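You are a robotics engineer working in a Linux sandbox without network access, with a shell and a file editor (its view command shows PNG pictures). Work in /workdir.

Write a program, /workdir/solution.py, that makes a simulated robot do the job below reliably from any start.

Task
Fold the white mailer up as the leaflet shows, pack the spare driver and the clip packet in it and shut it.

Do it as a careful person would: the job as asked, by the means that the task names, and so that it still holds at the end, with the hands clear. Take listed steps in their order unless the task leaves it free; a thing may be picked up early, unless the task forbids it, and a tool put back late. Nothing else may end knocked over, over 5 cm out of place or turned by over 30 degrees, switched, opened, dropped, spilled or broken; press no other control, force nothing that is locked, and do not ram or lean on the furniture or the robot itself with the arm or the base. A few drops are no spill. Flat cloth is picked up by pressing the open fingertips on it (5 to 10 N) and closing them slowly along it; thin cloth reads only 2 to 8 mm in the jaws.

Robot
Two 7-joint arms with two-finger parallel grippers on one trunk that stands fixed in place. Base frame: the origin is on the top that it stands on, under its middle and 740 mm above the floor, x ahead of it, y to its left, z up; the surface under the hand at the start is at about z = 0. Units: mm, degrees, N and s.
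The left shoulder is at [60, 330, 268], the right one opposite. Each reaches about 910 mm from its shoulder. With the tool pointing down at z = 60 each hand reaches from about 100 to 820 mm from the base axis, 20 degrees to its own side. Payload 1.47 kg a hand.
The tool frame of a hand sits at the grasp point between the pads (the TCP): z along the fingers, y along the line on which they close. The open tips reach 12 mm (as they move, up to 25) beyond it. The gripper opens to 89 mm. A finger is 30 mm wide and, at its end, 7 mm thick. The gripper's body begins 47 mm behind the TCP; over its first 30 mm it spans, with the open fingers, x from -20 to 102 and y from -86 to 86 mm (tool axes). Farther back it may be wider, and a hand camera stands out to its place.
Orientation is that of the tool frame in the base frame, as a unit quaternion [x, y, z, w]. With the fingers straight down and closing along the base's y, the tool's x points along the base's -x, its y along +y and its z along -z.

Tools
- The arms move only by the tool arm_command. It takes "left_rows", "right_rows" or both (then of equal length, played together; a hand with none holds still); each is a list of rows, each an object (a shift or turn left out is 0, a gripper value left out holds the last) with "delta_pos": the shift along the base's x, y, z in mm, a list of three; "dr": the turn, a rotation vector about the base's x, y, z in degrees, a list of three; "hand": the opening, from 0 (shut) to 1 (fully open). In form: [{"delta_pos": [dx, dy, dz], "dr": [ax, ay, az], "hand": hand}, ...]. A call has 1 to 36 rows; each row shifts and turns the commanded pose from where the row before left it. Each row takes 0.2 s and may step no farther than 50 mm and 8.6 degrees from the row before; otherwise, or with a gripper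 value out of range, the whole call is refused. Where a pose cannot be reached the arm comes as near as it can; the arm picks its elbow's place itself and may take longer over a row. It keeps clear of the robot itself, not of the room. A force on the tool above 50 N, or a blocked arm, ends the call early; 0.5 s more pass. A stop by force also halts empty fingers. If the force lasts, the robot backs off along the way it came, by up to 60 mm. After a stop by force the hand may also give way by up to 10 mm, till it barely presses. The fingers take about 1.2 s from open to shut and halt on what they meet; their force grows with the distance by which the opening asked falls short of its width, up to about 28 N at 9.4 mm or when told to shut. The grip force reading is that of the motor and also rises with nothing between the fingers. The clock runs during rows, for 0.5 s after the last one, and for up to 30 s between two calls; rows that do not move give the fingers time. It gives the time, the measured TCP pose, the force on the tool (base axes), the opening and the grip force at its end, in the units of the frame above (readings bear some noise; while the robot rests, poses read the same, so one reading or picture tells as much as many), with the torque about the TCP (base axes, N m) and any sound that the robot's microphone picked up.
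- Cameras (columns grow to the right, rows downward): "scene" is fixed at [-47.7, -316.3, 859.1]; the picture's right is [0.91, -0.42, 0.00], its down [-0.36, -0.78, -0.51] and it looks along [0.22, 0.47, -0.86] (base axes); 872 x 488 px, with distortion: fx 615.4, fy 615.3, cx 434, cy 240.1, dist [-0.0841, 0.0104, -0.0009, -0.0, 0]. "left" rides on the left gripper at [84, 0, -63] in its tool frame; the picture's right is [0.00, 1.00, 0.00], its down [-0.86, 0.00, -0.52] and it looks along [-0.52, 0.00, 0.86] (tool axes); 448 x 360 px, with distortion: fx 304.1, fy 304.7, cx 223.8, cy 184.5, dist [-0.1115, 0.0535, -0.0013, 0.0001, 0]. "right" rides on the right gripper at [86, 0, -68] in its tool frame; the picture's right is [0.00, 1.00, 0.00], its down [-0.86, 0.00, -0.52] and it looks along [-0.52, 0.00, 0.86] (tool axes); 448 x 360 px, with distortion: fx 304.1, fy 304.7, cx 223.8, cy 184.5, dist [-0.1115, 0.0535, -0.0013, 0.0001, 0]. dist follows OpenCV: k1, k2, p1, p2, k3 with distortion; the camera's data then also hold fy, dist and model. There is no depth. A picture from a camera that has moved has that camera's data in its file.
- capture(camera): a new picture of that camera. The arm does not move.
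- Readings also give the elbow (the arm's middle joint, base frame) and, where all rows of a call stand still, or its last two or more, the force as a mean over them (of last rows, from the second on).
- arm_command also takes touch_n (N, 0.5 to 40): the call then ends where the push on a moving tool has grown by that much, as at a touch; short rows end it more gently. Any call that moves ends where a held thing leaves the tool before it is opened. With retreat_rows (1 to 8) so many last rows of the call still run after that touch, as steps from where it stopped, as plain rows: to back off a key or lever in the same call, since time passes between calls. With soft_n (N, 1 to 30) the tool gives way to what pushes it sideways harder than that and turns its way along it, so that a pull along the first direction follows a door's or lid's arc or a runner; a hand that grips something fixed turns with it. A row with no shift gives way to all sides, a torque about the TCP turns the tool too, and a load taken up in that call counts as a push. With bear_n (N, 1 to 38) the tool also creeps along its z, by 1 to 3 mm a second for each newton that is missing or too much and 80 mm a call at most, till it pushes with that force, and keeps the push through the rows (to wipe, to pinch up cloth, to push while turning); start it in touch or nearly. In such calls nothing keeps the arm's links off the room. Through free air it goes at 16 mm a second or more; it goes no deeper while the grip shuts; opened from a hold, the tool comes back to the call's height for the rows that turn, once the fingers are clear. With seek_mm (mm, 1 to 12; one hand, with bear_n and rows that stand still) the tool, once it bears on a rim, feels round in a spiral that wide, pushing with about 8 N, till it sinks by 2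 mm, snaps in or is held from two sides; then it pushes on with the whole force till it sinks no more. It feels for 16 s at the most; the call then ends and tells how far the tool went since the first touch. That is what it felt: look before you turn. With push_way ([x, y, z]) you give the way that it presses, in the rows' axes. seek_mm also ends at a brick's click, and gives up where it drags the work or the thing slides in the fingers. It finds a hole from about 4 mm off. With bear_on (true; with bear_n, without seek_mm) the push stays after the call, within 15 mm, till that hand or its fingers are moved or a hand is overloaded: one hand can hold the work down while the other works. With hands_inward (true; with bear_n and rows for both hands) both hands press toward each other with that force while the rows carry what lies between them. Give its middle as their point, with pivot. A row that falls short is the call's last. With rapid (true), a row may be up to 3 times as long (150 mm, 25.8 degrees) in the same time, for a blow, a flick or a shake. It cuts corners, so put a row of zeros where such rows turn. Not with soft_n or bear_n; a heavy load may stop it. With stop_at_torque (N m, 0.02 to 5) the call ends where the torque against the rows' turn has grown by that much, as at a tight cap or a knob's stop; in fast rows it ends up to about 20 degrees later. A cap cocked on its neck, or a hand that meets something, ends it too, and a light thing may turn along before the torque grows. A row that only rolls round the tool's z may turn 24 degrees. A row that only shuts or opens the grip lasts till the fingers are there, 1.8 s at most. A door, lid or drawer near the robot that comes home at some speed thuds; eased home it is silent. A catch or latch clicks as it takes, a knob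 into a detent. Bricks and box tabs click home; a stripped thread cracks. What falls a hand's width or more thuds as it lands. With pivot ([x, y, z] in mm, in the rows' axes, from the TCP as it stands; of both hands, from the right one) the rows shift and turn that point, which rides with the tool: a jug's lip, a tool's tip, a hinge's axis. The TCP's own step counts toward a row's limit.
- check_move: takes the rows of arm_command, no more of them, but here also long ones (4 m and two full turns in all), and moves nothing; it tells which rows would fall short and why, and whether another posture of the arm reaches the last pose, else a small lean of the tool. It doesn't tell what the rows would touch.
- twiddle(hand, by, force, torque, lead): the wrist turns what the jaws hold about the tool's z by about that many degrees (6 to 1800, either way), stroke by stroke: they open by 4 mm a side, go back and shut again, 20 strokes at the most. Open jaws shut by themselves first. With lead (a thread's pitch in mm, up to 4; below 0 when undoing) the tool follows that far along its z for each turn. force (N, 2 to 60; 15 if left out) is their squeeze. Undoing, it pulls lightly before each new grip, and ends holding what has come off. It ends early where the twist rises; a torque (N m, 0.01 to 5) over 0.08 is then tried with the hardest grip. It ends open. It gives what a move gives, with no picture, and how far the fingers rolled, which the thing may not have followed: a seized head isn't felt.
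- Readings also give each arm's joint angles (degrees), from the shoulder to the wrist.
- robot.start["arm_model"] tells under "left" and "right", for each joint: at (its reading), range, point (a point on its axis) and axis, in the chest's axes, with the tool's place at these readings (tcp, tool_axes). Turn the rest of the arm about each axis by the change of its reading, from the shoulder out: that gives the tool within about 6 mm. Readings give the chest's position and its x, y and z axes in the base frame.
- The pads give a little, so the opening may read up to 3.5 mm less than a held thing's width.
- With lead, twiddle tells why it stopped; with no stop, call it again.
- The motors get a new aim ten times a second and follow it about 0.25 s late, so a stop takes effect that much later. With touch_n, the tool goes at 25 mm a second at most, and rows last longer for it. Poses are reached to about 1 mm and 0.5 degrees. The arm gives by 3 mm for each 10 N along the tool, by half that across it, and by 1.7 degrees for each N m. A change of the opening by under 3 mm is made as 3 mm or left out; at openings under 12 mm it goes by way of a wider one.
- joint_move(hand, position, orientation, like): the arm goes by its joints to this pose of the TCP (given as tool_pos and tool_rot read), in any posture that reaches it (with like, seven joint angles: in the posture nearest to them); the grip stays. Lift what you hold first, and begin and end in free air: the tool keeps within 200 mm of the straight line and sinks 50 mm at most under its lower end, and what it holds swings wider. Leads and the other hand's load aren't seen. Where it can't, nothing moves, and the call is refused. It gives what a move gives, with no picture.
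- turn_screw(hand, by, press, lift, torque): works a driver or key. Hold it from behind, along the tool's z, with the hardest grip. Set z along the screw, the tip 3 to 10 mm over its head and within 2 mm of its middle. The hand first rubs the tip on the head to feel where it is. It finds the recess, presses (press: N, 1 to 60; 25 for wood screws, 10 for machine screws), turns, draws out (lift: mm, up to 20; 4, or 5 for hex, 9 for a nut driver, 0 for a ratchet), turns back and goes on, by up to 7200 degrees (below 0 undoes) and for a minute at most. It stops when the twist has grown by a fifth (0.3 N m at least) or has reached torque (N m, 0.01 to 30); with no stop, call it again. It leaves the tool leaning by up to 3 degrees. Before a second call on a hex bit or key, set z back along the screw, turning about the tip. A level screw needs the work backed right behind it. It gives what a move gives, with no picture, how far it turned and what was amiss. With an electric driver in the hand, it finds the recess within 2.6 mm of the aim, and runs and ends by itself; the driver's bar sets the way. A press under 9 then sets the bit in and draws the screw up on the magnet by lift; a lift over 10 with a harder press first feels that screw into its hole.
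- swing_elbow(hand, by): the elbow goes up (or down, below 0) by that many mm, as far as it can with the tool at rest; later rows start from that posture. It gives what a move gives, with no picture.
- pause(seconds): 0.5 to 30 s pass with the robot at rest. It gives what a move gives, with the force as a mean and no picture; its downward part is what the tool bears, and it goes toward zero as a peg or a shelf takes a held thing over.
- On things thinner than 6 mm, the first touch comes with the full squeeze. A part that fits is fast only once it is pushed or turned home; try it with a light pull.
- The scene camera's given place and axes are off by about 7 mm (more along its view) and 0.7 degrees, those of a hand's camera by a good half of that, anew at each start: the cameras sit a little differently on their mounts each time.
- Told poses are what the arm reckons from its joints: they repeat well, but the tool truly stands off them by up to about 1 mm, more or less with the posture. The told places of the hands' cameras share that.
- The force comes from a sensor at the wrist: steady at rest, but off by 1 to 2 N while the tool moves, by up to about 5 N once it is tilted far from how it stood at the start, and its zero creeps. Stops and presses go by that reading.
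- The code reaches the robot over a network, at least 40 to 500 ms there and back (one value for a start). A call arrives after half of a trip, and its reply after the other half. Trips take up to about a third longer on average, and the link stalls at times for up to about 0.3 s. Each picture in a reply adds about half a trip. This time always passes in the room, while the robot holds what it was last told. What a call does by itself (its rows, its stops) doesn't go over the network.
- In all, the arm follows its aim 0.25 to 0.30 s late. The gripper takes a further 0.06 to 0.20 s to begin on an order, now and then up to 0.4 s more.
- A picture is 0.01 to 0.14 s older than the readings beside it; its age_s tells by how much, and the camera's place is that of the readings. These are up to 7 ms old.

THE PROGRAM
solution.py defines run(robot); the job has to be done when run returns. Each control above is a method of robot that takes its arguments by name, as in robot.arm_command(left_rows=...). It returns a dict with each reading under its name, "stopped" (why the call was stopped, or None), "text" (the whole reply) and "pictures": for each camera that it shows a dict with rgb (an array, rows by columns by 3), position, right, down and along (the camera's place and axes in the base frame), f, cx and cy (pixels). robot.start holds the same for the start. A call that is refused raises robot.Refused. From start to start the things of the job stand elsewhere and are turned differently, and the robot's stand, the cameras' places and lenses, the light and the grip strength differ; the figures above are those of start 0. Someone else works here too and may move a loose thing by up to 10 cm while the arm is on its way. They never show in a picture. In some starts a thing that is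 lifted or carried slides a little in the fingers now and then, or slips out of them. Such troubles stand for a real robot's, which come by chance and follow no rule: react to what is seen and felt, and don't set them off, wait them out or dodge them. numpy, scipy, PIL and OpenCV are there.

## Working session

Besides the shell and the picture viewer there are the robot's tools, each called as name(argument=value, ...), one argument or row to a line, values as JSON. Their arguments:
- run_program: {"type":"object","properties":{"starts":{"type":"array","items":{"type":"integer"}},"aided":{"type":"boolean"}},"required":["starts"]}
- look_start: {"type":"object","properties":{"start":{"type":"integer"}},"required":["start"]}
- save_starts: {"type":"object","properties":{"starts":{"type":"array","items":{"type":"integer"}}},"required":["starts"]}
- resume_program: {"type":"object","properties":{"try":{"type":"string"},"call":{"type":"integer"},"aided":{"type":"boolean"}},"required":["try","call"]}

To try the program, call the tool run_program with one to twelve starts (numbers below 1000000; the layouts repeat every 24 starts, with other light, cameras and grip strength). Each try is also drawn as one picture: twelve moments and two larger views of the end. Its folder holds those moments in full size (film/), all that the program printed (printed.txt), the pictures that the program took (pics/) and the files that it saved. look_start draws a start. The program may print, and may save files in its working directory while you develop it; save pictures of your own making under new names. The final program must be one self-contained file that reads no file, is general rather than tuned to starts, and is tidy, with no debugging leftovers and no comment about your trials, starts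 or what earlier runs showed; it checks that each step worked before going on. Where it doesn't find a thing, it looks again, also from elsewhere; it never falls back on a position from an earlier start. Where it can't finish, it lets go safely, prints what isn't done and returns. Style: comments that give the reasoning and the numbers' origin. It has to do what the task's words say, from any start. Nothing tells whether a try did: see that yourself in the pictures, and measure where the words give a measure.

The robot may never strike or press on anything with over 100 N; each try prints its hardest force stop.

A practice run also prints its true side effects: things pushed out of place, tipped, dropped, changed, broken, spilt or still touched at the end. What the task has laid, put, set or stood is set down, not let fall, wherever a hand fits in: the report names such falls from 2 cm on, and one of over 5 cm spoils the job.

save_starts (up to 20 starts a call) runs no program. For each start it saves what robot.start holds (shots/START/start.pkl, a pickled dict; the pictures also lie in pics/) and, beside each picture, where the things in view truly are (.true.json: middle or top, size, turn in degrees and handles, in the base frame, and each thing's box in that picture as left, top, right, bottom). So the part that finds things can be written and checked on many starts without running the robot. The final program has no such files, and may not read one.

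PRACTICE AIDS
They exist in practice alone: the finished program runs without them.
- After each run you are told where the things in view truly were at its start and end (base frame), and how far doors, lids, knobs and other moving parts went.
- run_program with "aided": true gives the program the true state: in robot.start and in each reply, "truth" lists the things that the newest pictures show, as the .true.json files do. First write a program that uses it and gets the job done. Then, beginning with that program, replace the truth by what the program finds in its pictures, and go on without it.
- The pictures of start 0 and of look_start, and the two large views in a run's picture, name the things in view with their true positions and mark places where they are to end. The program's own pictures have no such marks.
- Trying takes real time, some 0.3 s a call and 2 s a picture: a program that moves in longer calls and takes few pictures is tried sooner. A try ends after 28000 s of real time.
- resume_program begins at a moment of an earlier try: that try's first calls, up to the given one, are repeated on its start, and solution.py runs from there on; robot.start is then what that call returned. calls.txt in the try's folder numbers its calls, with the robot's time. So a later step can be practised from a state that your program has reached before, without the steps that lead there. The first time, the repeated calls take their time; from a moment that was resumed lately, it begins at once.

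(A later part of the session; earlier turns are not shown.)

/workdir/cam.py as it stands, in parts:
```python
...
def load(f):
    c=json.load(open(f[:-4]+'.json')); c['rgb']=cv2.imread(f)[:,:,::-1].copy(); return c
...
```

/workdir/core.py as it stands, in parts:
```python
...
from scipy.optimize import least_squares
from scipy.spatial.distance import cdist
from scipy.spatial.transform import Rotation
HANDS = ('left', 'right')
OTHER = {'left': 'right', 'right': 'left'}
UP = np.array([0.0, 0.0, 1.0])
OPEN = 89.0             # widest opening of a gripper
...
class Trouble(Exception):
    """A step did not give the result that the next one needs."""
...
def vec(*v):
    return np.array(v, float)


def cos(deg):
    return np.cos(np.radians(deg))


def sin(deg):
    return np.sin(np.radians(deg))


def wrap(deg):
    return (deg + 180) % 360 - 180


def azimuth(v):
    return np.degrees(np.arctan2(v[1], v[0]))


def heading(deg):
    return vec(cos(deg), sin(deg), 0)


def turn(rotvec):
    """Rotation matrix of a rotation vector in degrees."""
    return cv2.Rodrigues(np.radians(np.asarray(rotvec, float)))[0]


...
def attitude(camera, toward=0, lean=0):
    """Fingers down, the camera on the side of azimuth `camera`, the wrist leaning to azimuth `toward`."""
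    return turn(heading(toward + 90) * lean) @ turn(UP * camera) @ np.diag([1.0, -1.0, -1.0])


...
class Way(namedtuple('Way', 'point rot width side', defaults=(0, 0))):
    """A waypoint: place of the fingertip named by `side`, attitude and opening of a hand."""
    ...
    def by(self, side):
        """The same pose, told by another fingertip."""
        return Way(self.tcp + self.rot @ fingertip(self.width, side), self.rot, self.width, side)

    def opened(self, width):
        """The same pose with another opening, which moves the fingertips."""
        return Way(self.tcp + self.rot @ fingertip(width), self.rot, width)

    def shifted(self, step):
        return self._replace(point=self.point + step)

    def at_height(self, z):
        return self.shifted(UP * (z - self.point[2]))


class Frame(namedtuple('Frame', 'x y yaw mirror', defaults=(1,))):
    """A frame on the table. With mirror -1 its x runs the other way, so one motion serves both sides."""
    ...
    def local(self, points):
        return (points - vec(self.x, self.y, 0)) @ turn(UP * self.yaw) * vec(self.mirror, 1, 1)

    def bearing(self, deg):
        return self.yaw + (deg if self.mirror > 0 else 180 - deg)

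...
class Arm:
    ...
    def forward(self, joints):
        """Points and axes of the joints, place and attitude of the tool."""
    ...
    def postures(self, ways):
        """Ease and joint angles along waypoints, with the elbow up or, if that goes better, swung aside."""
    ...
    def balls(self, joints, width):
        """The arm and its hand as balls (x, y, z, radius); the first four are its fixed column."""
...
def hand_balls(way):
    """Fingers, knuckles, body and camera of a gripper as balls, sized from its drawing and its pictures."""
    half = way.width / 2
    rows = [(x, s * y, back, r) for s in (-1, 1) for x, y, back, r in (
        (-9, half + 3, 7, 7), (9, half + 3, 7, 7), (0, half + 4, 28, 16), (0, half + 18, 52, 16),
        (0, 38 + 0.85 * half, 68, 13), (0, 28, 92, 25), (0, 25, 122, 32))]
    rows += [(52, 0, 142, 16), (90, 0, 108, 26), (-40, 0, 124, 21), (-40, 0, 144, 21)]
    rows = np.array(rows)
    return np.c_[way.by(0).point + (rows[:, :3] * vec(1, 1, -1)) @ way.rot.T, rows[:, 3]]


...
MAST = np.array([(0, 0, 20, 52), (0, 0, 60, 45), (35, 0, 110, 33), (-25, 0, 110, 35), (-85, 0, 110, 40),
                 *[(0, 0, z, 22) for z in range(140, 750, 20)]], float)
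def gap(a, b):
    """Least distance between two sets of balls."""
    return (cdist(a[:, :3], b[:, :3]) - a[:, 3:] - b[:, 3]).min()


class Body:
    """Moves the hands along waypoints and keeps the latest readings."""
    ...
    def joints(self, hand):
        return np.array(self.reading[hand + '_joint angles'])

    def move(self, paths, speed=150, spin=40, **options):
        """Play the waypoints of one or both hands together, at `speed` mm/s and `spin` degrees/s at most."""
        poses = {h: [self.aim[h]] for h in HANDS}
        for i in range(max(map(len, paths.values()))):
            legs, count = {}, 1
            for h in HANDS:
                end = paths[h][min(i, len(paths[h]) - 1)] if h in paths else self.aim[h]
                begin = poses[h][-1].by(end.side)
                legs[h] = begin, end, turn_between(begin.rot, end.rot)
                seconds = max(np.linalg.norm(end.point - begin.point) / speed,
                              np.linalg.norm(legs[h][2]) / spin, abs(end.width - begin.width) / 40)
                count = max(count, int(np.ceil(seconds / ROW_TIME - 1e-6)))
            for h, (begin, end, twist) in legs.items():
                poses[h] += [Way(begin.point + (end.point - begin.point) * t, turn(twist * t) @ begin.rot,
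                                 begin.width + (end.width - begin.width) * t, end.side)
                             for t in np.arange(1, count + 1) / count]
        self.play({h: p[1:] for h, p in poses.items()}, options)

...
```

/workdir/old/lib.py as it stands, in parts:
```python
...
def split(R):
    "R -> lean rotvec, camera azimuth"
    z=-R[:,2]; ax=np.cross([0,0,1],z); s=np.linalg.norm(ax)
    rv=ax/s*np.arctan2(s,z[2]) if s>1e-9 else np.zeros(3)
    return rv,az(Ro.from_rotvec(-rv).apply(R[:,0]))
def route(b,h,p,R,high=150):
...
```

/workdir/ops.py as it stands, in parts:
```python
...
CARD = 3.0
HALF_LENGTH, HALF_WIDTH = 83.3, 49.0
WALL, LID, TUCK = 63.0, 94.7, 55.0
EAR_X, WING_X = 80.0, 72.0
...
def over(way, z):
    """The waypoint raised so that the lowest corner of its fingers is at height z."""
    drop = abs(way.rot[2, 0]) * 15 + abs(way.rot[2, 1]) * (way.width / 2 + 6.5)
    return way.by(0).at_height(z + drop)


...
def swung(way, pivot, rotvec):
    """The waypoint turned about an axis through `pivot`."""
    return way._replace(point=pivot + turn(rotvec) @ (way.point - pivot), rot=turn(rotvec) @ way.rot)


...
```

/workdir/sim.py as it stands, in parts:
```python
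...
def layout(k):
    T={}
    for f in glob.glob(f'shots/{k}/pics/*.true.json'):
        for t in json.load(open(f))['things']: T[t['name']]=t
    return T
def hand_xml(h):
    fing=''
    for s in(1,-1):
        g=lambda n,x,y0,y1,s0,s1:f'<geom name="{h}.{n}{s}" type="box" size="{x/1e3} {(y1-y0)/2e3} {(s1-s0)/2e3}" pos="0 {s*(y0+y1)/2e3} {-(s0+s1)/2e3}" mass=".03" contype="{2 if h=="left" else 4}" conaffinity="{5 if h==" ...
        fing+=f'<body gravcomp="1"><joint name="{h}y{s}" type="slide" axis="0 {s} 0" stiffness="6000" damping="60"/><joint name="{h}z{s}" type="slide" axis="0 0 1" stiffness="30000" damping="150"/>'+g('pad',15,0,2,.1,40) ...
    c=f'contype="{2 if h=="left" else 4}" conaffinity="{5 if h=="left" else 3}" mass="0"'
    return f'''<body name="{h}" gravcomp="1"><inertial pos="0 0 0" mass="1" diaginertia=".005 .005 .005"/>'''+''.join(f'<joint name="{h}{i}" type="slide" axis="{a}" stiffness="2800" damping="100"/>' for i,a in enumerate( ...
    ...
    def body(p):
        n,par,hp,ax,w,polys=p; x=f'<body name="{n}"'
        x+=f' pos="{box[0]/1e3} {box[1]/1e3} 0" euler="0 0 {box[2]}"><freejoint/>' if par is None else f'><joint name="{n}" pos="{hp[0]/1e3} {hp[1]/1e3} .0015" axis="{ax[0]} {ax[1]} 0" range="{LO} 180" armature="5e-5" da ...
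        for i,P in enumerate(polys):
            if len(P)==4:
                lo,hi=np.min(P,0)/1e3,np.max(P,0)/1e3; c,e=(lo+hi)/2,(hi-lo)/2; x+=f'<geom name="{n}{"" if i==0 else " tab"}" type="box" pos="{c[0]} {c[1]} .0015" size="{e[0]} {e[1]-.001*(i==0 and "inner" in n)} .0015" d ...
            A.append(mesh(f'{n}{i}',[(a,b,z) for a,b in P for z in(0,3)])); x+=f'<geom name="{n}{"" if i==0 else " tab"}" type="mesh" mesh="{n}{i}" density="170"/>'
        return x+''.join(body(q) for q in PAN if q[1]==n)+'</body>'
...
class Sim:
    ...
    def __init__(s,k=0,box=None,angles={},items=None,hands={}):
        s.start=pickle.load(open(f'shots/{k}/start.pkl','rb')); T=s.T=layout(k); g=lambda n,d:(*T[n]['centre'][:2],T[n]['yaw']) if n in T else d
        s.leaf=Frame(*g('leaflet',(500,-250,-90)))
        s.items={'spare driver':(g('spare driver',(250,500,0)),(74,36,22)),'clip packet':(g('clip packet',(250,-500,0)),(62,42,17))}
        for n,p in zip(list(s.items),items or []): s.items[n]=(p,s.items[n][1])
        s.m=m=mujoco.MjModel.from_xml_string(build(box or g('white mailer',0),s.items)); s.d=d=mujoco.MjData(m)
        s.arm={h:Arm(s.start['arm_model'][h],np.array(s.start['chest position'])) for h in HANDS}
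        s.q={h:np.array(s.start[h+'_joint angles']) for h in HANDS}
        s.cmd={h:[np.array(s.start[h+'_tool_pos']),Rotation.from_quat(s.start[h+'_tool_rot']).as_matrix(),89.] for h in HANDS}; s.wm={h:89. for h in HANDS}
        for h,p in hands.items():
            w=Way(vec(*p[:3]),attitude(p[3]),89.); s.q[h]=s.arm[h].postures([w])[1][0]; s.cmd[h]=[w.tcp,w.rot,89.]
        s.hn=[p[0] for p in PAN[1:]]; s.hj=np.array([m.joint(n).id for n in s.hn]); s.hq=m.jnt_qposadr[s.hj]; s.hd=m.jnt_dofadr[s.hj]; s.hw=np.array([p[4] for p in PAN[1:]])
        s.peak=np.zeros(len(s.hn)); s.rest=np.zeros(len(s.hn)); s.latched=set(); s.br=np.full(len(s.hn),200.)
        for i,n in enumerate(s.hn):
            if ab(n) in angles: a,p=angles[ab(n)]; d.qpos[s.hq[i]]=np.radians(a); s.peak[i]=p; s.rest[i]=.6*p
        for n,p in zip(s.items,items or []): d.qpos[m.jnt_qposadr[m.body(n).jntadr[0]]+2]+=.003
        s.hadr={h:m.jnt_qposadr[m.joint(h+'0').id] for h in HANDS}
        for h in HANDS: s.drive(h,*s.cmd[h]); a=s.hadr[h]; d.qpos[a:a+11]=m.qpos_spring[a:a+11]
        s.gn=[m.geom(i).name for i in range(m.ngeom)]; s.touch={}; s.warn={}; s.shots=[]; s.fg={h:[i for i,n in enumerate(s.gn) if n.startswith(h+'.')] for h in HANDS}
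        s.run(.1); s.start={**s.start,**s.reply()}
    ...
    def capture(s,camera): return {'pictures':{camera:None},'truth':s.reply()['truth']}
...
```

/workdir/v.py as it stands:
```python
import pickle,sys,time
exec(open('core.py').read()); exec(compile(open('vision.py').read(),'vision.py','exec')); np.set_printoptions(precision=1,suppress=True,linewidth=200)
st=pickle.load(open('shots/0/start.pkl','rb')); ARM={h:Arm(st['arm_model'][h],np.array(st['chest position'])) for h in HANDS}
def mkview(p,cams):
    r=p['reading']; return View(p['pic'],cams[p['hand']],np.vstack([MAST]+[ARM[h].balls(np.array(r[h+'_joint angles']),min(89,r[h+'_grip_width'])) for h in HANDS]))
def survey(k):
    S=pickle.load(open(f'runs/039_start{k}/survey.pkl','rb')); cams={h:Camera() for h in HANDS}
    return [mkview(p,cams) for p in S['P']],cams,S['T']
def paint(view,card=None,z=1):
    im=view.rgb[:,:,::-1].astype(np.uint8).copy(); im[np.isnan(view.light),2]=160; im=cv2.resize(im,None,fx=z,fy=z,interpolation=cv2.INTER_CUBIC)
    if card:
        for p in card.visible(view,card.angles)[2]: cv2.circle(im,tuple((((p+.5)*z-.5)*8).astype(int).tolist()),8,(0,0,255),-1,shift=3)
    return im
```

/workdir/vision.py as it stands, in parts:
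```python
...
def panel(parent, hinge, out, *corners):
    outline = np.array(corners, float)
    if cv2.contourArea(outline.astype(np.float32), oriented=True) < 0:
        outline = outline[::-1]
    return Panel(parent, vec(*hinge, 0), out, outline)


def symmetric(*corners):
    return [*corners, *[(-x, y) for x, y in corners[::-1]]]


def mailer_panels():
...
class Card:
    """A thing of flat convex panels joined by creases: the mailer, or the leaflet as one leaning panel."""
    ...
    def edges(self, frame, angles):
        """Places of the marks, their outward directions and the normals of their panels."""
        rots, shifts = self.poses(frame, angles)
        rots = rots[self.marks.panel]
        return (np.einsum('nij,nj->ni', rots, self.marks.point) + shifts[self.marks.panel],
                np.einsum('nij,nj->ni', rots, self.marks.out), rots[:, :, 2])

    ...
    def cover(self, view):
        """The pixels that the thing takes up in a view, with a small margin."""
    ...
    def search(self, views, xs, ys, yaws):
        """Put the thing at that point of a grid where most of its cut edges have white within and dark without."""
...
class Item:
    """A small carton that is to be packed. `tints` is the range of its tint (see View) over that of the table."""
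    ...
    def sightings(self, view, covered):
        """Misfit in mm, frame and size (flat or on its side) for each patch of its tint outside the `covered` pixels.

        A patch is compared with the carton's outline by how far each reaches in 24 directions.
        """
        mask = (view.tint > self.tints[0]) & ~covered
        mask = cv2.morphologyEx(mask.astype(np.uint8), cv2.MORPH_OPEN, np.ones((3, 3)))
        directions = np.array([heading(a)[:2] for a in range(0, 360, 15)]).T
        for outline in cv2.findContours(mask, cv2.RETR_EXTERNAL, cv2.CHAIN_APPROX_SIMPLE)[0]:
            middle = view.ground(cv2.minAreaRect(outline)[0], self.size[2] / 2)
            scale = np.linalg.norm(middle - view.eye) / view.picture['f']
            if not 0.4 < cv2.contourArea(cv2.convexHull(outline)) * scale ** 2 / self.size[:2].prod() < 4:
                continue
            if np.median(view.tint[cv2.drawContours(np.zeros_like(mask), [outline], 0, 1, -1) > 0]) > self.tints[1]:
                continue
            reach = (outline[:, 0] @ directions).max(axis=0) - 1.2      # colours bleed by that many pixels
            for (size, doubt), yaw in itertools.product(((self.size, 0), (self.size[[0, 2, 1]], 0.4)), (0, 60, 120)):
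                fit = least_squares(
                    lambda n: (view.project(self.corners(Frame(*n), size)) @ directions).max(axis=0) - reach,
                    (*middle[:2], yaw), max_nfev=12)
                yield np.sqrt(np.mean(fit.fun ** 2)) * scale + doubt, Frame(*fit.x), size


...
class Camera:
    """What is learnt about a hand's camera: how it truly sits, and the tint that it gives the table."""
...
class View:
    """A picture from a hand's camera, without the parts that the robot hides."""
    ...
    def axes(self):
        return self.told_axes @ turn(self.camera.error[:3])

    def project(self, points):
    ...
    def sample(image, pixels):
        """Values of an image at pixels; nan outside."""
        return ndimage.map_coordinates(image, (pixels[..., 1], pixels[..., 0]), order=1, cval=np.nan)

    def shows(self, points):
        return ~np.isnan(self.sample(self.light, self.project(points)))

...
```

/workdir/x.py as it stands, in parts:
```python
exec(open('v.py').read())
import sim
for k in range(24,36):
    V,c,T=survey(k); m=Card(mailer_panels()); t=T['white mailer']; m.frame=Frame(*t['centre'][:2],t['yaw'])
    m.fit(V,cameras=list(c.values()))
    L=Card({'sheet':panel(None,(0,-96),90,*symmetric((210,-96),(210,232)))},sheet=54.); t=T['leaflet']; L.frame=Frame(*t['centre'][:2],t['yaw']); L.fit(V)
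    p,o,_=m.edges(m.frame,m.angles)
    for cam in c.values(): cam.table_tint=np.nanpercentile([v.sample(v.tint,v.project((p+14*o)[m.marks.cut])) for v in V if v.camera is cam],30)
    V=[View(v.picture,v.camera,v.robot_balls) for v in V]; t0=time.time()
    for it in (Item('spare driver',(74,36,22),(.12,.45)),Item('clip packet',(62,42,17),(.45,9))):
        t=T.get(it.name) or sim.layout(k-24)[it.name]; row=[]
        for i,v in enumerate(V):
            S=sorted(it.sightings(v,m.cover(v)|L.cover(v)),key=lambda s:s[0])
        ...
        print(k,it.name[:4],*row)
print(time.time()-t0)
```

```bash
cd /workdir && sed -i 's/max(axis=0) - 1.2      # colours bleed by that many pixels/max(axis=0) + 1.2      # blur and shadow take that many pixels/' vision.py; sed -i 's/(.12,.45)/(.10,.35)/; s/(.45,9)/(.33,9)/' x.py; python3 x.py
```

```text
24 spar 0:0.7(-2,3,0) 4:2.3(-0,4,1) 6:2.5(1,2,-1)
24 clip 2:0.6(-2,0,0) 3:1.1(-1,1,-1) 4:1.5(-1,1,-0) 5:0.7(-1,1,1) 6:0.9(-2,-1,-1) 7:0.9(-2,-2,-1) 8:0.6(-2,-2,-0) 9:0.7(-2,-1,0)
25 spar 2:1.1(2,-0,-2) 3:0.9(-0,-1,-1) 4:0.8(0,1,-2) 5:1.0(2,1,-0) 6:1.0(-2,0,-2) 7:0.9(-2,-0,-0) 8:1.1(-1,-1,-0) 9:0.9(-1,-0,0)
25 clip 1:0.9(-1,1,1)
26 spar 0:0.6(-0,2,0) 4:1.1(0,1,2) 6:1.2(1,1,1)
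26 clip 3:0.7(0,1,-0) 6:0.7(-0,2,0) 7:0.9(-1,0,-2) 8:0.5(-1,1,-1)
27 spar 3:1.0(-2,-2,-1) 4:0.9(-1,-3,-1) 5:2.6(2,-4,2) 6:1.6(1,-0,-2) 7:1.4(0,-1,2)
27 clip 1:0.9(1,-1,-0) 2:1.2(4,-1,4) 8:0.8(1,1,3)
28 spar 0:1.0(-0,1,-1) 4:2.7(-1,-3,4)
28 clip 3:1.0(1,2,1) 6:0.9(1,-2,-0) 7:1.3(1,-1,1) 8:0.9(1,-1,-1)
29 spar 0:1.7(-1,1,-0)
29 clip 2:0.9(-1,2,-2) 3:1.3(-2,2,1) 7:0.9(-1,-1,0) 8:0.9(-1,-1,-1)
30 spar 0:1.0(-2,-1,-0)
30 clip 2:0.6(-0,-1,1) 3:0.7(-1,-0,1) 4:0.5(-0,-0,1) 5:0.9(0,-1,-0) 6:0.7(1,2,2) 7:0.6(1,2,0) 8:0.6(2,2,2) 9:0.7(2,1,0)
31 spar 2:1.0(-1,-0,1) 3:1.1(-1,0,1) 4:1.1(-1,0,1) 6:1.2(-1,-1,0) 7:1.0(-2,-2,-1)
31 clip 1:0.6(-2,-2,-2) 2:2.2(1,2,2) 8:1.2(-1,-1,2)
32 spar 2:0.9(-2,1,0) 3:0.9(-2,2,0) 4:0.8(-2,2,-0) 5:0.9(-2,0,0) 6:0.9(-1,-0,0) 7:1.2(-2,-1,-0) 8:1.2(-1,-3,-1) 9:0.9(-0,-2,0)
32 clip 1:0.7(-1,-0,0) 8:1.1(-0,1,1)
33 spar 0:1.0(0,2,-1) 4:2.2(-1,2,-0) 6:2.5(-0,3,0)
33 clip 2:0.8(1,2,1) 3:0.7(-0,2,0) 4:0.5(0,1,1) 5:0.6(1,1,-0) 6:0.6(-2,1,0) 7:0.7(-3,0,-1) 8:0.7(-2,1,0) 9:0.5(-1,1,-0)
34 spar 0:1.3(-2,1,0)
34 clip 3:1.0(-1,2,0) 4:1.1(-1,2,-1) 6:1.2(-0,1,0) 7:0.5(-0,0,0) 8:1.0(0,-0,1)
35 spar
35 clip 1:1.0(-1,-0,-1) 8:1.0(-1,-1,1)
0.1993424892425537
```

```bash
cd /workdir && cat > scene.py <<'E'


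# ------------------------------------------------------------------ the scene

HIGH = 270              # fingertips travel at this height: over the leaflet (265) and the raised lid (215)
LEAFLET_SLOPE = 54      # the leaflet is a sheet of 420 x 328 mm that leans back from 96 mm before its middle


def as_balls(points, radius=0.0):
    return np.c_[points, np.full(len(points), radius)]


def parked(hand):
    return Way(vec(320, 330 if hand == 'left' else -330, HIGH + 20), attitude(0), OPEN)


def approach(way, high=HIGH):
    """From the travelling height straight down to a waypoint."""
    return [way.at_height(z) for z in np.linspace(max(high, way.point[2]), way.point[2], 3)]


def choose(options, what):
    """Of (room, choice) pairs in the order of preference, the first with ample room, else the roomiest."""
    most, best = 0.25, None
    for room, choice in options:
        if room > most:
            most, best = room, choice
        if most > 0.7:
            break
    if best is None:
        raise Trouble(f'there is no room to {what}')
    return best


class Scene:
    """Where the things are, as the hands' cameras last saw them, and how much room they leave the arms."""

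    def __init__(self, body):
        self.body = body
        self.cameras = {h: Camera() for h in HANDS}
        self.mailer = Card(mailer_panels())
        self.leaflet = Card({'sheet': panel(None, (0, -96), 90, *symmetric((210, -96), (210, 232)))},
                            sheet=LEAFLET_SLOPE)
        self.items = [Item('spare driver', (74, 36, 22), (0.10, 0.35)), Item('clip packet', (62, 42, 17), (0.33, 9))]
        self.table = None       # lines that bound it: unit normals and offsets
        self.idle = {h: body.arm[h].balls(body.arm[h].postures([parked(h)])[1][0], OPEN) for h in HANDS}

    def view(self, hand):
        picture = self.body.robot.capture(camera=hand)['pictures'][hand]
        return View(picture, self.cameras[hand], np.vstack([MAST, *map(self.body.balls, HANDS)]))

    def survey(self, views, central):
        """Find everything in views from all round; the flat blank serves to calibrate the cameras."""
        mailer, leaflet = self.mailer, self.leaflet
        mailer.search(central, np.arange(-120, 420, 12), np.arange(-360, 361, 12), np.arange(0, 360, 6))
        if mailer.fit(views, cameras=list(self.cameras.values())) < 0.6:
            self.cameras = {h: Camera() for h in HANDS}
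            raise Trouble('the mailer was not found')
        points, out, _ = mailer.edges(mailer.frame, mailer.angles)
        beside = (points + 14 * out)[mailer.marks.cut]
        for camera in self.cameras.values():
            camera.table_tint += np.nanpercentile(
                [view.sample(view.tint, view.project(beside)) for view in views if view.camera is camera], 30)
        views = [View(view.picture, view.camera, view.robot_balls) for view in views]
        self.outline_table(views)
        ahead = [view for view in views if view.axes[0, 2] > -0.2]
        leaflet.search(ahead, np.arange(250, 700, 20), np.arange(-600, 601, 20), np.arange(-135, -44, 6))
        if leaflet.fit(views) < 0.45:
            leaflet.frame = None        # not on the part of the table where the hands will work
        for item in self.items:
            self.spot(item, views)

    def outline_table(self, views):
        """The table is convex: take the hull of the wide brown patches round the mailer."""
        grid = np.stack(np.meshgrid(np.arange(-600.0, 800, 10), np.arange(-900.0, 900, 10), [0.0]), axis=-1)[:, :, 0]
        brown = np.zeros(grid.shape[:2], bool)
        for view in views:
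            tint = view.sample(cv2.blur(view.tint, (5, 5)), view.project(grid))
            brown |= ndimage.binary_opening(view.shows(grid) & (tint < 0.04), np.ones((5, 5)))
        patches = ndimage.label(brown)[0]
        near = np.linalg.norm(self.mailer.frame.local(grid), axis=-1) < 350
        self.table = ConvexHull(grid[np.isin(patches, patches[brown & near])][:, :2]).equations

    def spot(self, item, views):
        """Look for an item in these views; tells whether it was found."""
        cards = [card for card in (self.mailer, self.leaflet) if card.frame]
        sightings = [sighting for view in views
                     for sighting in item.sightings(view, np.any([card.cover(view) for card in cards], axis=0))
                     if sighting[0] < 2.2 and self.table_margin(sighting[1].at(0, 0)) > -20]
        item.frame = None
        if sightings:
            _, item.frame, item.size = min(sightings, key=lambda sighting: sighting[0])
        return bool(sightings)

    def table_margin(self, points):
        return -(points[..., :2] @ self.table[:, :2].T + self.table[:, 2]).max()

    def leaflet_gap(self, balls):
        if self.leaflet.frame is None:
            return np.inf
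        x, y, z = self.leaflet.frame.local(balls[:, :3]).T
        sheet = z * cos(LEAFLET_SLOPE) - (y + 96) * sin(LEAFLET_SLOPE)
        return (np.max([np.abs(x) - 210, y - 97, z - 265, sheet], axis=0) - balls[:, 3]).min()

    def mailer_balls(self, frame=None, **angles):
        return as_balls(self.mailer.edges(frame or self.mailer.frame, {**self.mailer.angles, **angles})[0][::2])

    def item_balls(self, but=None):
        return [item.balls() for item in self.items if item.frame and item is not but]

    def clearance(self, balls, obstacles):
        """Least distance of an arm from its own column, the leaflet and other obstacles."""
        return min(gap(balls[:4], balls[14:]), gap(balls[4:], obstacles), self.leaflet_gap(balls))

    def room(self, hand, ways, *obstacles):
        """How freely a hand follows waypoints, from 0 (not at all) to 1, and the balls that its arm sweeps.

        12 mm count as ample clearance, since the things are placed to about 3 mm.
        """
        arm = self.body.arm[hand]
        obstacles = np.vstack([MAST, self.idle[OTHER[hand]][:4], *obstacles])
        gripper = np.vstack([hand_balls(way) for way in ways])
        if min(gap(gripper, obstacles), gap(gripper, self.idle[hand][:4]), self.leaflet_gap(gripper)) < 2:
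            return 0, gripper
        ease, path = arm.postures(ways)
        if not path:
            return 0, gripper
        swept = [arm.balls(joints, way.width) for joints, way in zip(path, ways)]
        return min(ease, min(self.clearance(balls, obstacles) for balls in swept) / 12), np.vstack(swept)
E
cat > ways.py <<'E'


# ------------------------------------------------------------------ the motions
# All are told in the frame of the mailer, with x toward the side of the hand that makes them, or in the frame
# of a crease. The numbers follow from the sizes of the panels and of a finger (30 wide, 6.5 thick).

FINGER = 6.5
PINCH = 28              # a flap is pinched this far from its crease
SIDE_HAND = {1: 'right', -1: 'left'}

# Flaps whose free edge can be picked up: middle of the crease, azimuth and length of the flap, the push on
# the edge at which friction lifts it against the crease, and places along the crease that have a straight edge.
Handle = namedtuple('Handle', 'x y out length load offsets')
HANDLES = {'tuck': Handle(0, HALF_WIDTH + WALL + LID, 90, TUCK, 14, (0, 30, -30)),
           ('inner', 1): Handle(151, 0, 0, 65, 6, (0,)),
           ('inner', -1): Handle(-151, 0, 180, 65, 6, (0,)),
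           'front': Handle(0, -HALF_WIDTH, -90, WALL, 14, (32, -32, 60, -60))}


def over(way, z):
    """The waypoint raised so that the lowest corner of its fingers is at height z."""
    drop = abs(way.rot[2, 0]) * 15 + abs(way.rot[2, 1]) * (way.width / 2 + FINGER)
    return way.by(0).at_height(z + drop)


def swung(way, pivot, rotvec):
    """The waypoint turned about an axis through `pivot`."""
    return way._replace(point=pivot + turn(rotvec) @ (way.point - pivot), rot=turn(rotvec) @ way.rot)


def carried(way, old, new):
    """Where a hand that holds a thing has to be for it to go from one frame to another."""
    old, new = old.side(1), new.side(1)
    return way._replace(point=new.place(old.local(way.point)), rot=turn(UP * (new.yaw - old.yaw)) @ way.rot)


def hinge_frame(box, flap, along=0, camera=90):
    """Frame on a flap's crease: x out along the flap, y toward the camera, which is `camera` degrees from there."""
    x, y, out = HANDLES[flap][:3]
    place = box.at(*(vec(x, y, 0) + heading(out + 90) * along))[:2]
    if camera * box.mirror > 0:
        return Frame(*place, box.bearing(out), 1)
    return Frame(*place, box.bearing(out) - 180, -1)


def edge_way(hinge, out, z):
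    """Shut fingers with their back `out` from the crease, leaning in a little so as to catch a 3 mm edge."""
    return hinge.way(out + FINGER, 0, z, 90, 180, 1.5)


def straddle_ways(hinge, length, z=0):
    """One finger stays behind the crease while the other scoops a slightly raised flap upright."""
    sweep = [(length * cos(a) + 1, length * sin(a) - 11) for a in (20, 34, 48)]
    return [hinge.way(out, 0, z + up, 90, width=out + 10, pad=0)
            for out, up in ((length + 6, length), (length + 6, 8), *sweep, (10, length - 27))]


def lifted(way, hinge, radius, angle):
    """The hand that holds a flap upright while the panel before it, `radius` long, rises to that angle."""
    return way.shifted(radius * (heading(hinge.bearing(0)) * (cos(angle) - 1) + UP * sin(angle)))


def floor_way(box):
    """Holds the floor down, clear of the rising back wall and its ear."""
    return box.way(66, -12, 0, 0, 20, 5)


def pin_way(box):
    """Holds the flat side flap down with spread fingers, so that the mailer can't turn."""
    return box.way(170, -5, 0, 0, width=60)


def ear_ways(box, back):
    """Fold the front ear, hook the back ear forward, fold it. `back` is the angle of the back wall.

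    Both are pushed to about 150 degrees and spring back to 85. Only one finger of the open hand goes behind the
    back ear, since the lid's wing is in the way of the rest.
    """
    def at(x, y, z=21, lean=0):
        return box.way(x, y, z, 0, 90, lean, pad=90)

    behind = np.interp(back, (58, 79), (84, 70))
    front = [at(160, -92, 16), at(128, -92, 16), at(128, -46, 16), at(116, -30, 18), at(96, -20), at(70, -16),
             at(46, -20)]
    hook = [over(box.way(x, y, 0, 0, 0, lean, 84, pad=90), 6) for x, y, lean in (
        (155, 20, 20), (155, behind, 20), (129, behind, 20), (127, 38, 20), (108, 16, 5), (150, 16, 5))]
    rear = [at(x, y, lean=10) for x, y in ((142, 0), (142, 38), (122, 33), (108, 25), (94, 21), (70, 19), (46, 24))]
    return (front, [at(70, -14), at(104, -16), at(150, -16), *hook, *rear],
            [at(70, 16, lean=6), at(104, 16), at(150, 16)])


def side_way(box, x, y, z, width=0, out=0, forward=18, pad=None):
    """Camera to the front, jaws across a side wall; the wrist leans outward and, to clear the lid, forward."""
    way = box.way(x, y, z, -90, -90, forward, width, pad)
    return way._replace(rot=turn(heading(box.bearing(0) + 90) * out) @ way.rot)


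def roll_ways(box):
    """The inner finger rolls the side flap up and over the ears; the outer one ends behind the wall."""
    def arc(angle, *more):
        return 90 + 84 * cos(angle), 4 + 84 * sin(angle), *more

    inner = ((180, 135, 30), (180, 60, 30), *[arc(a, 30) for a in (45, 58, 70, 82)], arc(94, 34, 4),
             arc(108, 44, 8), arc(122, 54, 12), (42, 61, 52, 10, 22), (47, 48, 40, 4, 28))
    outer = (86, 38, 32), (85.5, 33, 22), (85.5, 28, 11)
    return ([side_way(box, x, 22, *more, pad=180) for x, *more in inner]
            + [side_way(box, x, 22, z, width, forward=30, pad=0) for x, z, width in outer])


def clamp_ways(box):
    """Over a finished side wall, and astride it."""
    return [side_way(box, EAR_X, y, z, 30, forward=26) for y, z in ((-32, 86), (-8, 37))]


def wing_ways(box):
    """The front finger stays before the lid while the other brings the wing round; then they pinch it flat."""
    return [box.way(x, y, z, 0, 0, 33, width, pad=-90) for x, y, z, width in (
        (122, 78, 110, 14), (122, 40, 110, 14), (116, 26, 110, 30), (100, 17, 112, 46), (78, 16, 118, 46),
        (58, 20, 124, 40), (57, 40, 124, 14))]


def lid_point(lid, tuck, along, off=0):
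    """y and z of a point on the lid (`along` < 0) or the tuck flap, from their crease, `off` outside its middle."""
    def toward(angle):
        return vec(-sin(angle), cos(angle))

    slope = lid + (tuck if along > 0 else 0)
    return vec(HALF_WIDTH, WALL + CARD / 2) + LID * toward(lid) + along * toward(slope) + off * toward(slope - 90)


def tuck_way(box, lid, tuck, width=0):
    """Pinches the tuck flap from its free edge, with the lid and the flap at these angles."""
    return box.way(44, *lid_point(lid, tuck, PINCH), 180, -90, lid + tuck, width)


def closing_ways(box):
    """Sweep the tuck flap down; astride it and the lid, lead it in behind the front wall; push the lid home.

    The flap must be bent by over 107 degrees when it passes the wall.
    """
    def astride(lid, tuck, front, rear=0, width=0):
        tip = lid_point(lid, tuck, front, CARD / 2)
        span = lid_point(lid, tuck, -rear, CARD / 2) - tip if rear else vec(width, 0)
        return box.way(20, *tip, 180, -90, azimuth(span), np.linalg.norm(span), pad=-90)

    sweep = [box.way(20, y, z, 180, width=50, pad=-90) for y, z in ((85, 228), (85, 184), (24, 184))]
    sweep += [astride(*pose, width=width) for *pose, width in (
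        (0, 65, 41, 56), (0, 85, 40, 56), (0, 100, 38, 50), (2, 112, 36, 40))]
    lead = [astride(*pose) for pose in (
        (12, 113, 36, 24), (24, 113, 36, 30), (36, 113, 35, 36), (48, 114, 33, 36), (57, 114, 32, 36),
        (66, 108, 32, 40))]
    home = [box.way(20, *lid_point(lid, 0, -rear, CARD / 2), 180, -90, lean, width, pad=90)
            for lid, rear, width, lean in ((67, 40, 56, 0), (72, 34, 56, -18), (80, 28, 10, -18), (88, 24, 10, -2))]
    return sweep, lead, home


PACKING_LEAN = 14       # the wrist leans forward by this much in the box, so an item is taken with the same lean


def item_way(frame, size, camera, lean=PACKING_LEAN):
    """Jaws on an item, 10 mm below its top: on its long sides (camera 0 or 180) or on its ends."""
    return frame.way(0, 0, max(size[2] - 10, 2 + 15 * abs(sin(lean))), camera, camera, lean,
                     size[0] if camera % 180 else size[1])


def packing_ways(box, size):
    """Over the box and in it, with 8 mm from the middle left for the inner finger; the knuckles lean off the wall."""
    low = side_way(box, 28, 2, size[2] - 10 + CARD + size[1] / 2 * sin(8), size[1], -8, PACKING_LEAN)
    low = low.shifted(heading(box.bearing(0)) * (39 - size[1]) / 2)
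    return [low._replace(point=box.at(18, 2, 68 + size[2])), low]
E
cat > plan.py <<'E'


# ------------------------------------------------------------------ choosing places

# The mailer is folded at `work`. Flat, it is too long for that place, so its back wall is raised at `staging`,
# with the hand of side `holder` on its floor.
Plan = namedtuple('Plan', 'work staging holder')
BEST_PLACE = Frame(297, 0, -90)     # far enough out for both arms to point down, front wall toward the robot


def room_to_fold(scene, work):
    """Room at the poses in which the hands come nearest to the leaflet, the robot or their limits."""
    flaps = work.place(np.array(list(itertools.product((-235, 235), (-50, 50), [0]))))
    room = min(scene.table_margin(flaps), scene.leaflet_gap(scene.mailer_balls(work, back=56))) / 12
    for side in (1, -1):
        box = work.side(side)
        ears = ear_ways(box, 79 if side == leaflet_side(scene, work) else 60)
        pry = edge_way(hinge_frame(box, ('inner', 1), camera=-90), 73, 0)
        for ways in ([*ears[0][::2], *ears[1][3::2]], [pry, *roll_ways(box)[4::3]], wing_ways(box)[::3],
                     [edge_way(hinge_frame(box.side(-side), 'front', -32, -90), 71, 0)]):
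            if room > 0.25:
                room = min(room, scene.room(SIDE_HAND[side], [ways[0].at_height(HIGH), *ways])[0])
    return room


def leaflet_side(scene, work):
    return 1 if scene.leaflet.frame and work.local(scene.leaflet.frame.at(0, 0))[0] > 0 else -1


def room_to_raise(scene, box):
    room = scene.leaflet_gap(scene.mailer_balls(box.side(1), tuck=0)) / 12
    hinge = hinge_frame(box, 'tuck', 30)
    ways = straddle_ways(hinge, TUCK)
    ways = [ways[0].at_height(HIGH), *ways[1::2], *[lifted(ways[-1], hinge, WALL + LID, a) for a in (45, 88)]]
    if room > 0.25:
        lifting, swept = scene.room(SIDE_HAND[-box.mirror], ways)
        room = min(room, lifting, scene.room(SIDE_HAND[box.mirror], [floor_way(box)], swept)[0])
    return room


def plan_places(scene):
    places = [Frame(BEST_PLACE.x + x, y, BEST_PLACE.yaw + yaw) for x, y, yaw in sorted(
        itertools.product((-12, 0, 25, 50, 75), range(-200, 201, 40), range(-40, 41, 10)),
        key=lambda step: np.abs(step) @ (1.5, 1, 3))]
    work = choose(((room_to_fold(scene, place), place) for place in places), 'fold the mailer')
    near = leaflet_side(scene, work)
    places = [Frame(*work.at(x, y)[:2], work.yaw, holder)
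              for y, x, holder in itertools.product((-150, -170, -190, -120), (0, -50 * near), (-near, near))]
    staging = choose(((room_to_raise(scene, place), place) for place in places), 'raise the back wall')
    return Plan(work, staging.side(1), staging.mirror)


def plan_route(scene, goal):
    """Frames on the way of the flat blank: straight, or sideways first if it would brush the leaflet."""
    start = scene.mailer.frame
    steps = vec(goal.x - start.x, goal.y - start.y, wrap(goal.yaw - start.yaw))
    routes = [[Frame(*(start[:3] + steps * t - vec(bend * 4 * t * (1 - t), 0, 0))) for t in np.arange(1, 7) / 6]
              for bend in (0, 30, 60, 90)]
    gaps = [min(scene.leaflet_gap(scene.mailer_balls(frame)) for frame in route) for route in routes]
    return routes[np.argmax(np.minimum(gaps, 10))]


def holders(scene, hand, hinge, swept):
    """Ways to hold the blank down in line with a flap while the other arm, which sweeps `swept`, picks that up."""
    for lean, behind, aside, toward, flip in itertools.product(
            (22, 0, 35), (70, 120, 180), (0, 25, -25), range(0, 360, 45), (0, 180)):
        way = over(hinge.way(-behind, aside, 0, toward + flip, toward, lean), CARD)
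        room = scene.room(hand, [way], swept, *scene.item_balls())[0]
        if room > 0.25:
            yield min(room, scene.room(hand, approach(way), scene.idle[OTHER[hand]])[0]), way


def grips_on_blank(scene, route):
    """Flap, hand, place on the crease and holder with which the blank can be picked up and drawn along a route."""
    blank = scene.mailer.frame
    for flap, handle in HANDLES.items():
        for along, hand, camera in itertools.product(handle.offsets, HANDS, (90, -90)):
            hinge = hinge_frame(blank, flap, along, camera)
            pry, *ways = edge_way(hinge, handle.length + 8, 0), *straddle_ways(hinge, handle.length)[1::2]
            if scene.table_margin(pry.point) < 5:
                continue
            room, swept = scene.room(hand, approach(pry) + ways, *scene.item_balls())
            if room > 0.25:
                ways += [carried(ways[-1], blank, frame) for frame in route]
                room = min(room, scene.room(hand, approach(pry) + ways, scene.idle[OTHER[hand]])[0])
            if room > 0.25:
                for holding, holder in holders(scene, OTHER[hand], hinge, swept):
                    yield min(room, holding), (flap, hand, along, camera, holder)
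                    if holding >= room:
                        break


def room_to_grip(scene, item, hand, way, *obstacles):
    wide = way.opened(min(OPEN, way.width + 30))
    return scene.room(hand, approach(wide), scene.idle[OTHER[hand]], *scene.item_balls(item), *obstacles)[0]


def packing_grips(scene, item, frame, work):
    """Hand and camera side with which an item that lies at `frame` can be taken for packing."""
    box = scene.mailer_balls(work, back=90, front=90)
    for hand, camera in itertools.product(HANDS[::1 if frame.y > 0 else -1], (0, 180)):
        yield room_to_grip(scene, item, hand, item_way(frame, item.size, camera), box), (hand, camera)


def is_aside(scene, item, point, work, route):
    """Whether an item there is clear of the blank on its route and of the fingers round the work place."""
    radius = np.linalg.norm(item.size[:2]) / 2
    x, y, _ = work.local(point)
    return (max(abs(x) - 250, abs(y + 25) - 125) > radius + 5
            and all(gap(as_balls([point], radius), scene.mailer_balls(frame)) > 10 for frame in route))


def moves_aside(scene, item, work, route):
    """Hand, grip and new frame that bring an item out of the way, to where it can be taken for packing."""
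    places = [vec(x, y, 0) for x in range(140, 560, 20) for y in range(-700, 701, 20)]
    places = [p for p in places if scene.table_margin(p) > 50 and scene.leaflet_gap(as_balls([p])) > 60
              and min(np.linalg.norm((p - arm.shoulder)[:2]) for arm in scene.body.arm.values()) > 250
              and all(gap(as_balls([p]), balls) > 75 for balls in scene.item_balls(item))
              and is_aside(scene, item, p + 0 * p, work, route)]
    places.sort(key=lambda p: np.linalg.norm(p - item.frame.at(0, 0)))
    for lean, camera, hand in itertools.product((14, 0, 28, -14, -28, 40, -40), (0, 180, 90, -90), HANDS):
        way = item_way(item.frame, item.size, camera, lean)
        taking = room_to_grip(scene, item, hand, way, scene.mailer_balls())
        if taking < 0.25:
            continue
        for place, yaw in itertools.product(places[:40:4], range(0, 360, 45)):
            frame = Frame(*place[:2], yaw)
            room = min(taking, room_to_grip(scene, item, hand, carried(way, item.frame, frame), scene.mailer_balls()))
            if room > 0.25 and any(packing > 0.7 for packing, _ in packing_grips(scene, item, frame, work)):
                yield room, (hand, way, frame)
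                if room == taking:
                    break


def viewpoints(scene, target):
    """Hands and poses from which a point on the table is seen 20 degrees off the vertical, between the fingers."""
    for camera, hand in itertools.product((0, 90, -90, 45, -45, 180), HANDS[::1 if target[1] > 0 else -1]):
        way = Way(target + heading(camera) * 50 + UP * (HIGH + 20), attitude(camera), OPEN)
        if scene.room(hand, [way], scene.idle[OTHER[hand]])[0] > 0.6:
            yield hand, way
E
sed -i 's/^from scipy.spatial.distance/from scipy.spatial import ConvexHull\nfrom scipy.spatial.distance/' core.py
python3 - <<'E'
s=open('core.py').read()
s=s.replace('''    def move(self, paths''','''    def balls(self, hand):
        return self.arm[hand].balls(self.joints(hand), self.width(hand))

    def move(self, paths''')
open('core.py','w').write(s)
E
cat > p.py <<'E'
import pickle,sys,time,sim
for f in 'core vision scene ways plan'.split(): exec(compile(open(f+'.py').read(),f+'.py','exec'))
np.set_printoptions(precision=1,suppress=True,linewidth=200)
class R: start=pickle.load(open('shots/0/start.pkl','rb'))
def mkscene(k):
    T=sim.layout(k); S=Scene(Body(R)); g=lambda n:Frame(*T[n]['centre'][:2],T[n]['yaw']) if n in T else None
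    S.mailer.frame=g('white mailer'); S.leaflet.frame=g('leaflet')
    for it in S.items: it.frame=g(it.name)
    x0,x1,y0,y1=sim.table(k); S.table=np.array([[-1,0,x0],[1,0,-x1],[0,-1,y0],[0,1,-y1]],float); return S
_choose=choose
def choose(o,w):
    global LAST; L=[]; c=_choose((L.append(x[0]) or x for x in o),w); LAST=max(L); SC.append(round(float(LAST),2)); return c
SC=[]
fr=lambda F:'(%.0f,%.0f,%.0f)'%F[:3]
E
python3 - <<'E'
s=open('sim.py').read()
s=s.replace("""            T[t['name']]=t
""","XX") if 0 else s
s=s.replace("""T[t['name']]=t
    return T
""","""T[t['name']]=t
    for kk,n,p in((3,'spare driver',(206,195,35)),(4,'clip packet',(72,-152,-141)),(10,'spare driver',(176,384,-137)),(13,'spare driver',(150,200,20)),(21,'clip packet',(100,-150,20))):
        if k==kk: T[n]=dict(centre=[*p[:2],10],yaw=p[2])
    return T
def table(k):
    if k==17: return -420,260,-800,400
    y=layout(k)['white mailer']['centre'][1]; y=np.sign(y)*min(200,abs(y)*1.3); return -50,630,y-600,y+600
""")
open('sim.py','w').write(s)
E
cat > x.py <<'E'
exec(open('p.py').read())
for k in map(int,sys.argv[1:]):
    S=mkscene(k); SC.clear(); t=time.time()
    try: P=plan_places(S); print(k,fr(P.work),fr(P.staging),P.holder,SC,round(time.time()-t))
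    except Trouble as e: print(k,e,SC,round(time.time()-t))
E
python3 x.py 0 1 2 3 4 5 6 7 8 9 10 11 > /tmp/a & python3 x.py 12 13 14 15 16 18 19 20 21 22 23 >/tmp/b; wait; cat /tmp/a /tmp/b
```

```text
0 (322,0,-80) (135,-33,-80) 1 [0.42, 0.36] 11
1 (322,0,-90) (172,50,-90) 1 [0.49, 0.87] 13
2 (322,0,-90) (152,-50,-90) -1 [0.49, 0.75] 13
3 (322,0,-100) (135,33,-100) -1 [0.42, 0.31] 10
4 (322,0,-90) (152,-50,-90) -1 [0.49, 0.77] 14
5 (347,0,-90) (157,-50,-90) -1 [0.59, 0.45] 17
6 (322,0,-90) (152,0,-90) 1 [0.49, 0.71] 16
7 (322,0,-100) (155,30,-100) 1 [0.42, 0.57] 11
8 (322,0,-90) (132,0,-90) 1 [0.32, 0.65] 9
9 there is no room to raise the back wall [0.37] 8
10 (347,0,-90) (157,0,-90) 1 [0.59, 0.73] 18
11 (322,0,-90) (132,0,-90) 1 [0.49, 0.65] 11
12 (347,0,-90) (197,0,-90) 1 [0.59, 0.88] 24
13 (347,0,-90) (157,0,-90) 1 [0.59, 0.73] 13
14 there is no room to fold the mailer [] 9
15 (322,0,-90) (132,-50,-90) -1 [0.49, 0.38] 13
16 (347,0,-90) (157,0,-90) -1 [0.59, 0.73] 18
18 there is no room to fold the mailer [] 5
19 (322,0,-90) (152,0,-90) -1 [0.49, 0.71] 16
20 (322,0,-90) (132,50,-90) 1 [0.47, 0.4] 11
21 (322,0,-90) (152,0,-90) -1 [0.49, 0.71] 15
22 (322,0,-90) (172,-50,-90) -1 [0.49, 0.87] 15
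23 (322,0,-90) (172,50,-90) 1 [0.49, 0.87] 12
```

```bash
cd /workdir && cat > x.py <<'E'
exec(open('p.py').read())
def detail(S,hand,ways,tag,*obs):
    arm=S.body.arm[hand]; e,path=arm.postures(ways)
    if not path: print(tag,hand,'no path'); return
    B=[arm.balls(q,w.width) for q,w in zip(path,ways)]
    print(tag,hand[0],'ease',[int(100*arm.ease(q)) for q in path],'col %.0f mast %.0f leaf %.0f'%(min(gap(b[:4],b[14:]) for b in B),min(gap(b[4:],MAST) for b in B),min(S.leaflet_gap(b) for b in B)),[round(min(gap(b[4:],o) for b in B)) for o in obs],path[int(np.argmin([arm.ease(q) for q in path]))].round())
    return np.vstack(B)
def fold(S,work,sides=(1,-1)):
  for side in sides:
    box = work.side(side)
    ears = ear_ways(box, 79 if side == leaflet_side(S, work) else 60)
    pry = edge_way(hinge_frame(box, ('inner', 1), camera=-90), 73, 0)
    for tag,ways in zip('ear side wing front'.split(),([*ears[0][::2], *ears[1][3::2]], [pry, *roll_ways(box)[4::3]], wing_ways(box)[::3],[edge_way(hinge_frame(box.side(-side), 'front', -32, -90), 71, 0)])):
        detail(S,SIDE_HAND[side],[ways[0].at_height(HIGH), *ways],tag)
def rais(S,box):
    hinge = hinge_frame(box, 'tuck', 30)
    ways = straddle_ways(hinge, TUCK)
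    ways = [ways[0].at_height(HIGH), *ways[1::2], *[lifted(ways[-1], hinge, WALL + LID, a) for a in (45, 88)]]
    sw=detail(S,SIDE_HAND[-box.mirror],ways,'raise'); detail(S,SIDE_HAND[box.mirror],[floor_way(box)],'floor',sw)
S=mkscene(0); fold(S,Frame(297,0,-90),(-1,)); rais(S,Frame(150,0,-90))
S=mkscene(18); fold(S,Frame(330,-130,-55))
E
python3 x.py
```

```text
ear l ease [100, 32, 100, 88, 67, 78, 82, 76, 100, 100, 100, 100] col 33 mast 153 leaf 15 [] [ 22. -30.  40. 176.  36.  32. 117.]
side l ease [100, 78, 100, 100, 77, 88] col 65 mast 111 leaf 50 [] [ 49.  -7.  -2. 160. -74.  19. -62.]
wing l ease [100, 100, 100, 100] col 113 mast 236 leaf 52 [] [ 19. -29.  -5. 140.  33.  63.  91.]
front l ease [100, 100] col 116 mast 54 leaf 172 [] [ 69. -31.  -0. 135.   1.  77. 158.]
raise l ease [100, 100, 100, 100, 100, 100] col 165 mast 120 leaf -12 [] [ 43.  -7.  -0. 115.  -0.  72. 133.]
floor r ease [78] col 65 mast 47 leaf 219 [34] [ 37. -13.  44. 170.  38.  18. 135.]
ear r ease [100, 100, 100, 100, 100, 100, 100, 100, 100, 100, 100, 100] col 85 mast 237 leaf 126 [] [  3. -38.  -0. 139.  -0.  79.  58.]
side r ease [100, 100, 100, 100, 30, 43] col 110 mast 242 leaf 188 [] [ 60.  -7. -25. 159. 104.   1.  77.]
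wing r ease [100, 100, 100, 100] col 239 mast 254 leaf 183 [] [  8.   4.  -5. 104.  28.  91.  53.]
front r ease [100, 23] col 27 mast 217 leaf 228 [] [ 56. -25. -41. 178. -37.  29. 107.]
ear left no path
side l ease [100, 100, 100, 100, 100, 100] col 107 mast 32 leaf 69 [] [ 63. -33.  -0. 136.   0.  79. -82.]
wing l ease [59, 50, 37, 29] col 78 mast 149 leaf 48 [] [ 49.  -6.   8. 155.  14.  -2. 168.]
front l ease [100, 100] col 311 mast 101 leaf 154 [] [  15.   21.   69.   94.  -18.   78. -148.]
```

```bash
cd /workdir && python3 - <<'E'
s=open('ways.py').read()
a=s.index('def straddle_ways'); b=s.index('def lifted')
s=s[:a]+'''def straddle_ways(hinge, length, angle=0):
    """One finger stays behind the crease while the other scoops up a flap that stands at `angle` or more."""
    out = length * cos(angle) + 6
    sweep = [(length * cos(a) + 1, length * sin(a) - 11) for a in (20, 34, 48) if a > angle]
    return [hinge.way(x, 0, z, 90, width=x + 10, pad=0)
            for x, z in ((out, length + 5), (out, max(8, length * sin(angle) - 14)), *sweep, (10, length - 27))]


'''+s[b:]
s=s.replace("at(160, -92, 16), at(128, -92, 16)","at(146, -85, 16), at(128, -85, 16)")
open('ways.py','w').write(s)
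s=open('plan.py').read()
s=s.replace("flaps = work.place(np.array(list(itertools.product((-235, 235), (-50, 50), [0]))))","flaps = work.place(np.array([(-220, 0, 0), (220, 0, 0), (0, -120, 0), (0, 60, 0)]))")
s=s.replace("scene.mailer_balls(box.side(1), tuck=0)","scene.mailer_balls(box.side(1), tuck=40)").replace("ways = straddle_ways(hinge, TUCK)\n","ways = straddle_ways(hinge, TUCK, 40)\n")
open('plan.py','w').write(s)
s=open('x.py').read(); open('p.py','a').write(s[s.index('def detail'):s.index('S=mkscene(0)')].replace('TUCK)','TUCK,40)'))
E
cat > x.py <<'E'
exec(open('p.py').read())
S=mkscene(int(sys.argv[1])); S.table[2,2]=-420 if sys.argv[1]=='18' else -470
for yaw in (-90,-80,-70,-60):
    for x in (320,345,370,395):
        print(yaw,x,*['%3d'%max(0,100*room_to_fold(S,Frame(x,y,yaw))) for y in range(-240,-99,20)])
E
python3 x.py 14 > /tmp/a & python3 x.py 18 >/tmp/b; wait; paste /tmp/a /tmp/b
```

```text
-90 320   0   0   0   0  17   0   0   0	-90 320   0   0   0   0   0   0   0   0
-90 345  10   4   1   0   0   0   0   0	-90 345   0   0   0   0   0   0   0   0
-90 370   0   7  17   0   0   0   0   0	-90 370   0   0   0   0   0   0   0   0
-90 395   0   0   0   0   0   0   0   0	-90 395   0   0   0   0   0   0   0   0
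-80 320  16   9   5   2   2   5  10  17	-80 320   0   0   5   2   0   0   0   0
-80 345   0   0   0   0  11   0   0   0	-80 345   0   0   0   0   0   0   0   0
-80 370   1   7  17   6   0   0   0   0	-80 370   0   0  17   6   0   0   0   0
-80 395   0   0  24   0   0   0   0   0	-80 395   0   0  24   0   0   0   0   0
-70 320   0   0   0   0   0   0  13  15	-70 320   0   0   0   0   0   0  13  15
-70 345   0   0   0   0  23   7   0   0	-70 345   0   0   0   0  23  18   0   0
-70 370  11  15  20   0   0   7   0   0	-70 370   0   0  20   0   0   0   0   0
-70 395  11  18   1  10  11   0   0   0	-70 395   0   0   1  10   0   0   0   0
-60 320   0   0   0   0   0   0  14  11	-60 320   0   0   0   0   0   0  14  11
-60 345   0   0   2   8  17   0   0   0	-60 345   0   0   2   8  17   0   0   9
-60 370  27  28  18   0   0   0   0   0	-60 370   0  28  18   0   0   0   7   0
-60 395  29  23  12   0   0   0   0   0	-60 395   0  23  12   0   0   0   0   0
```

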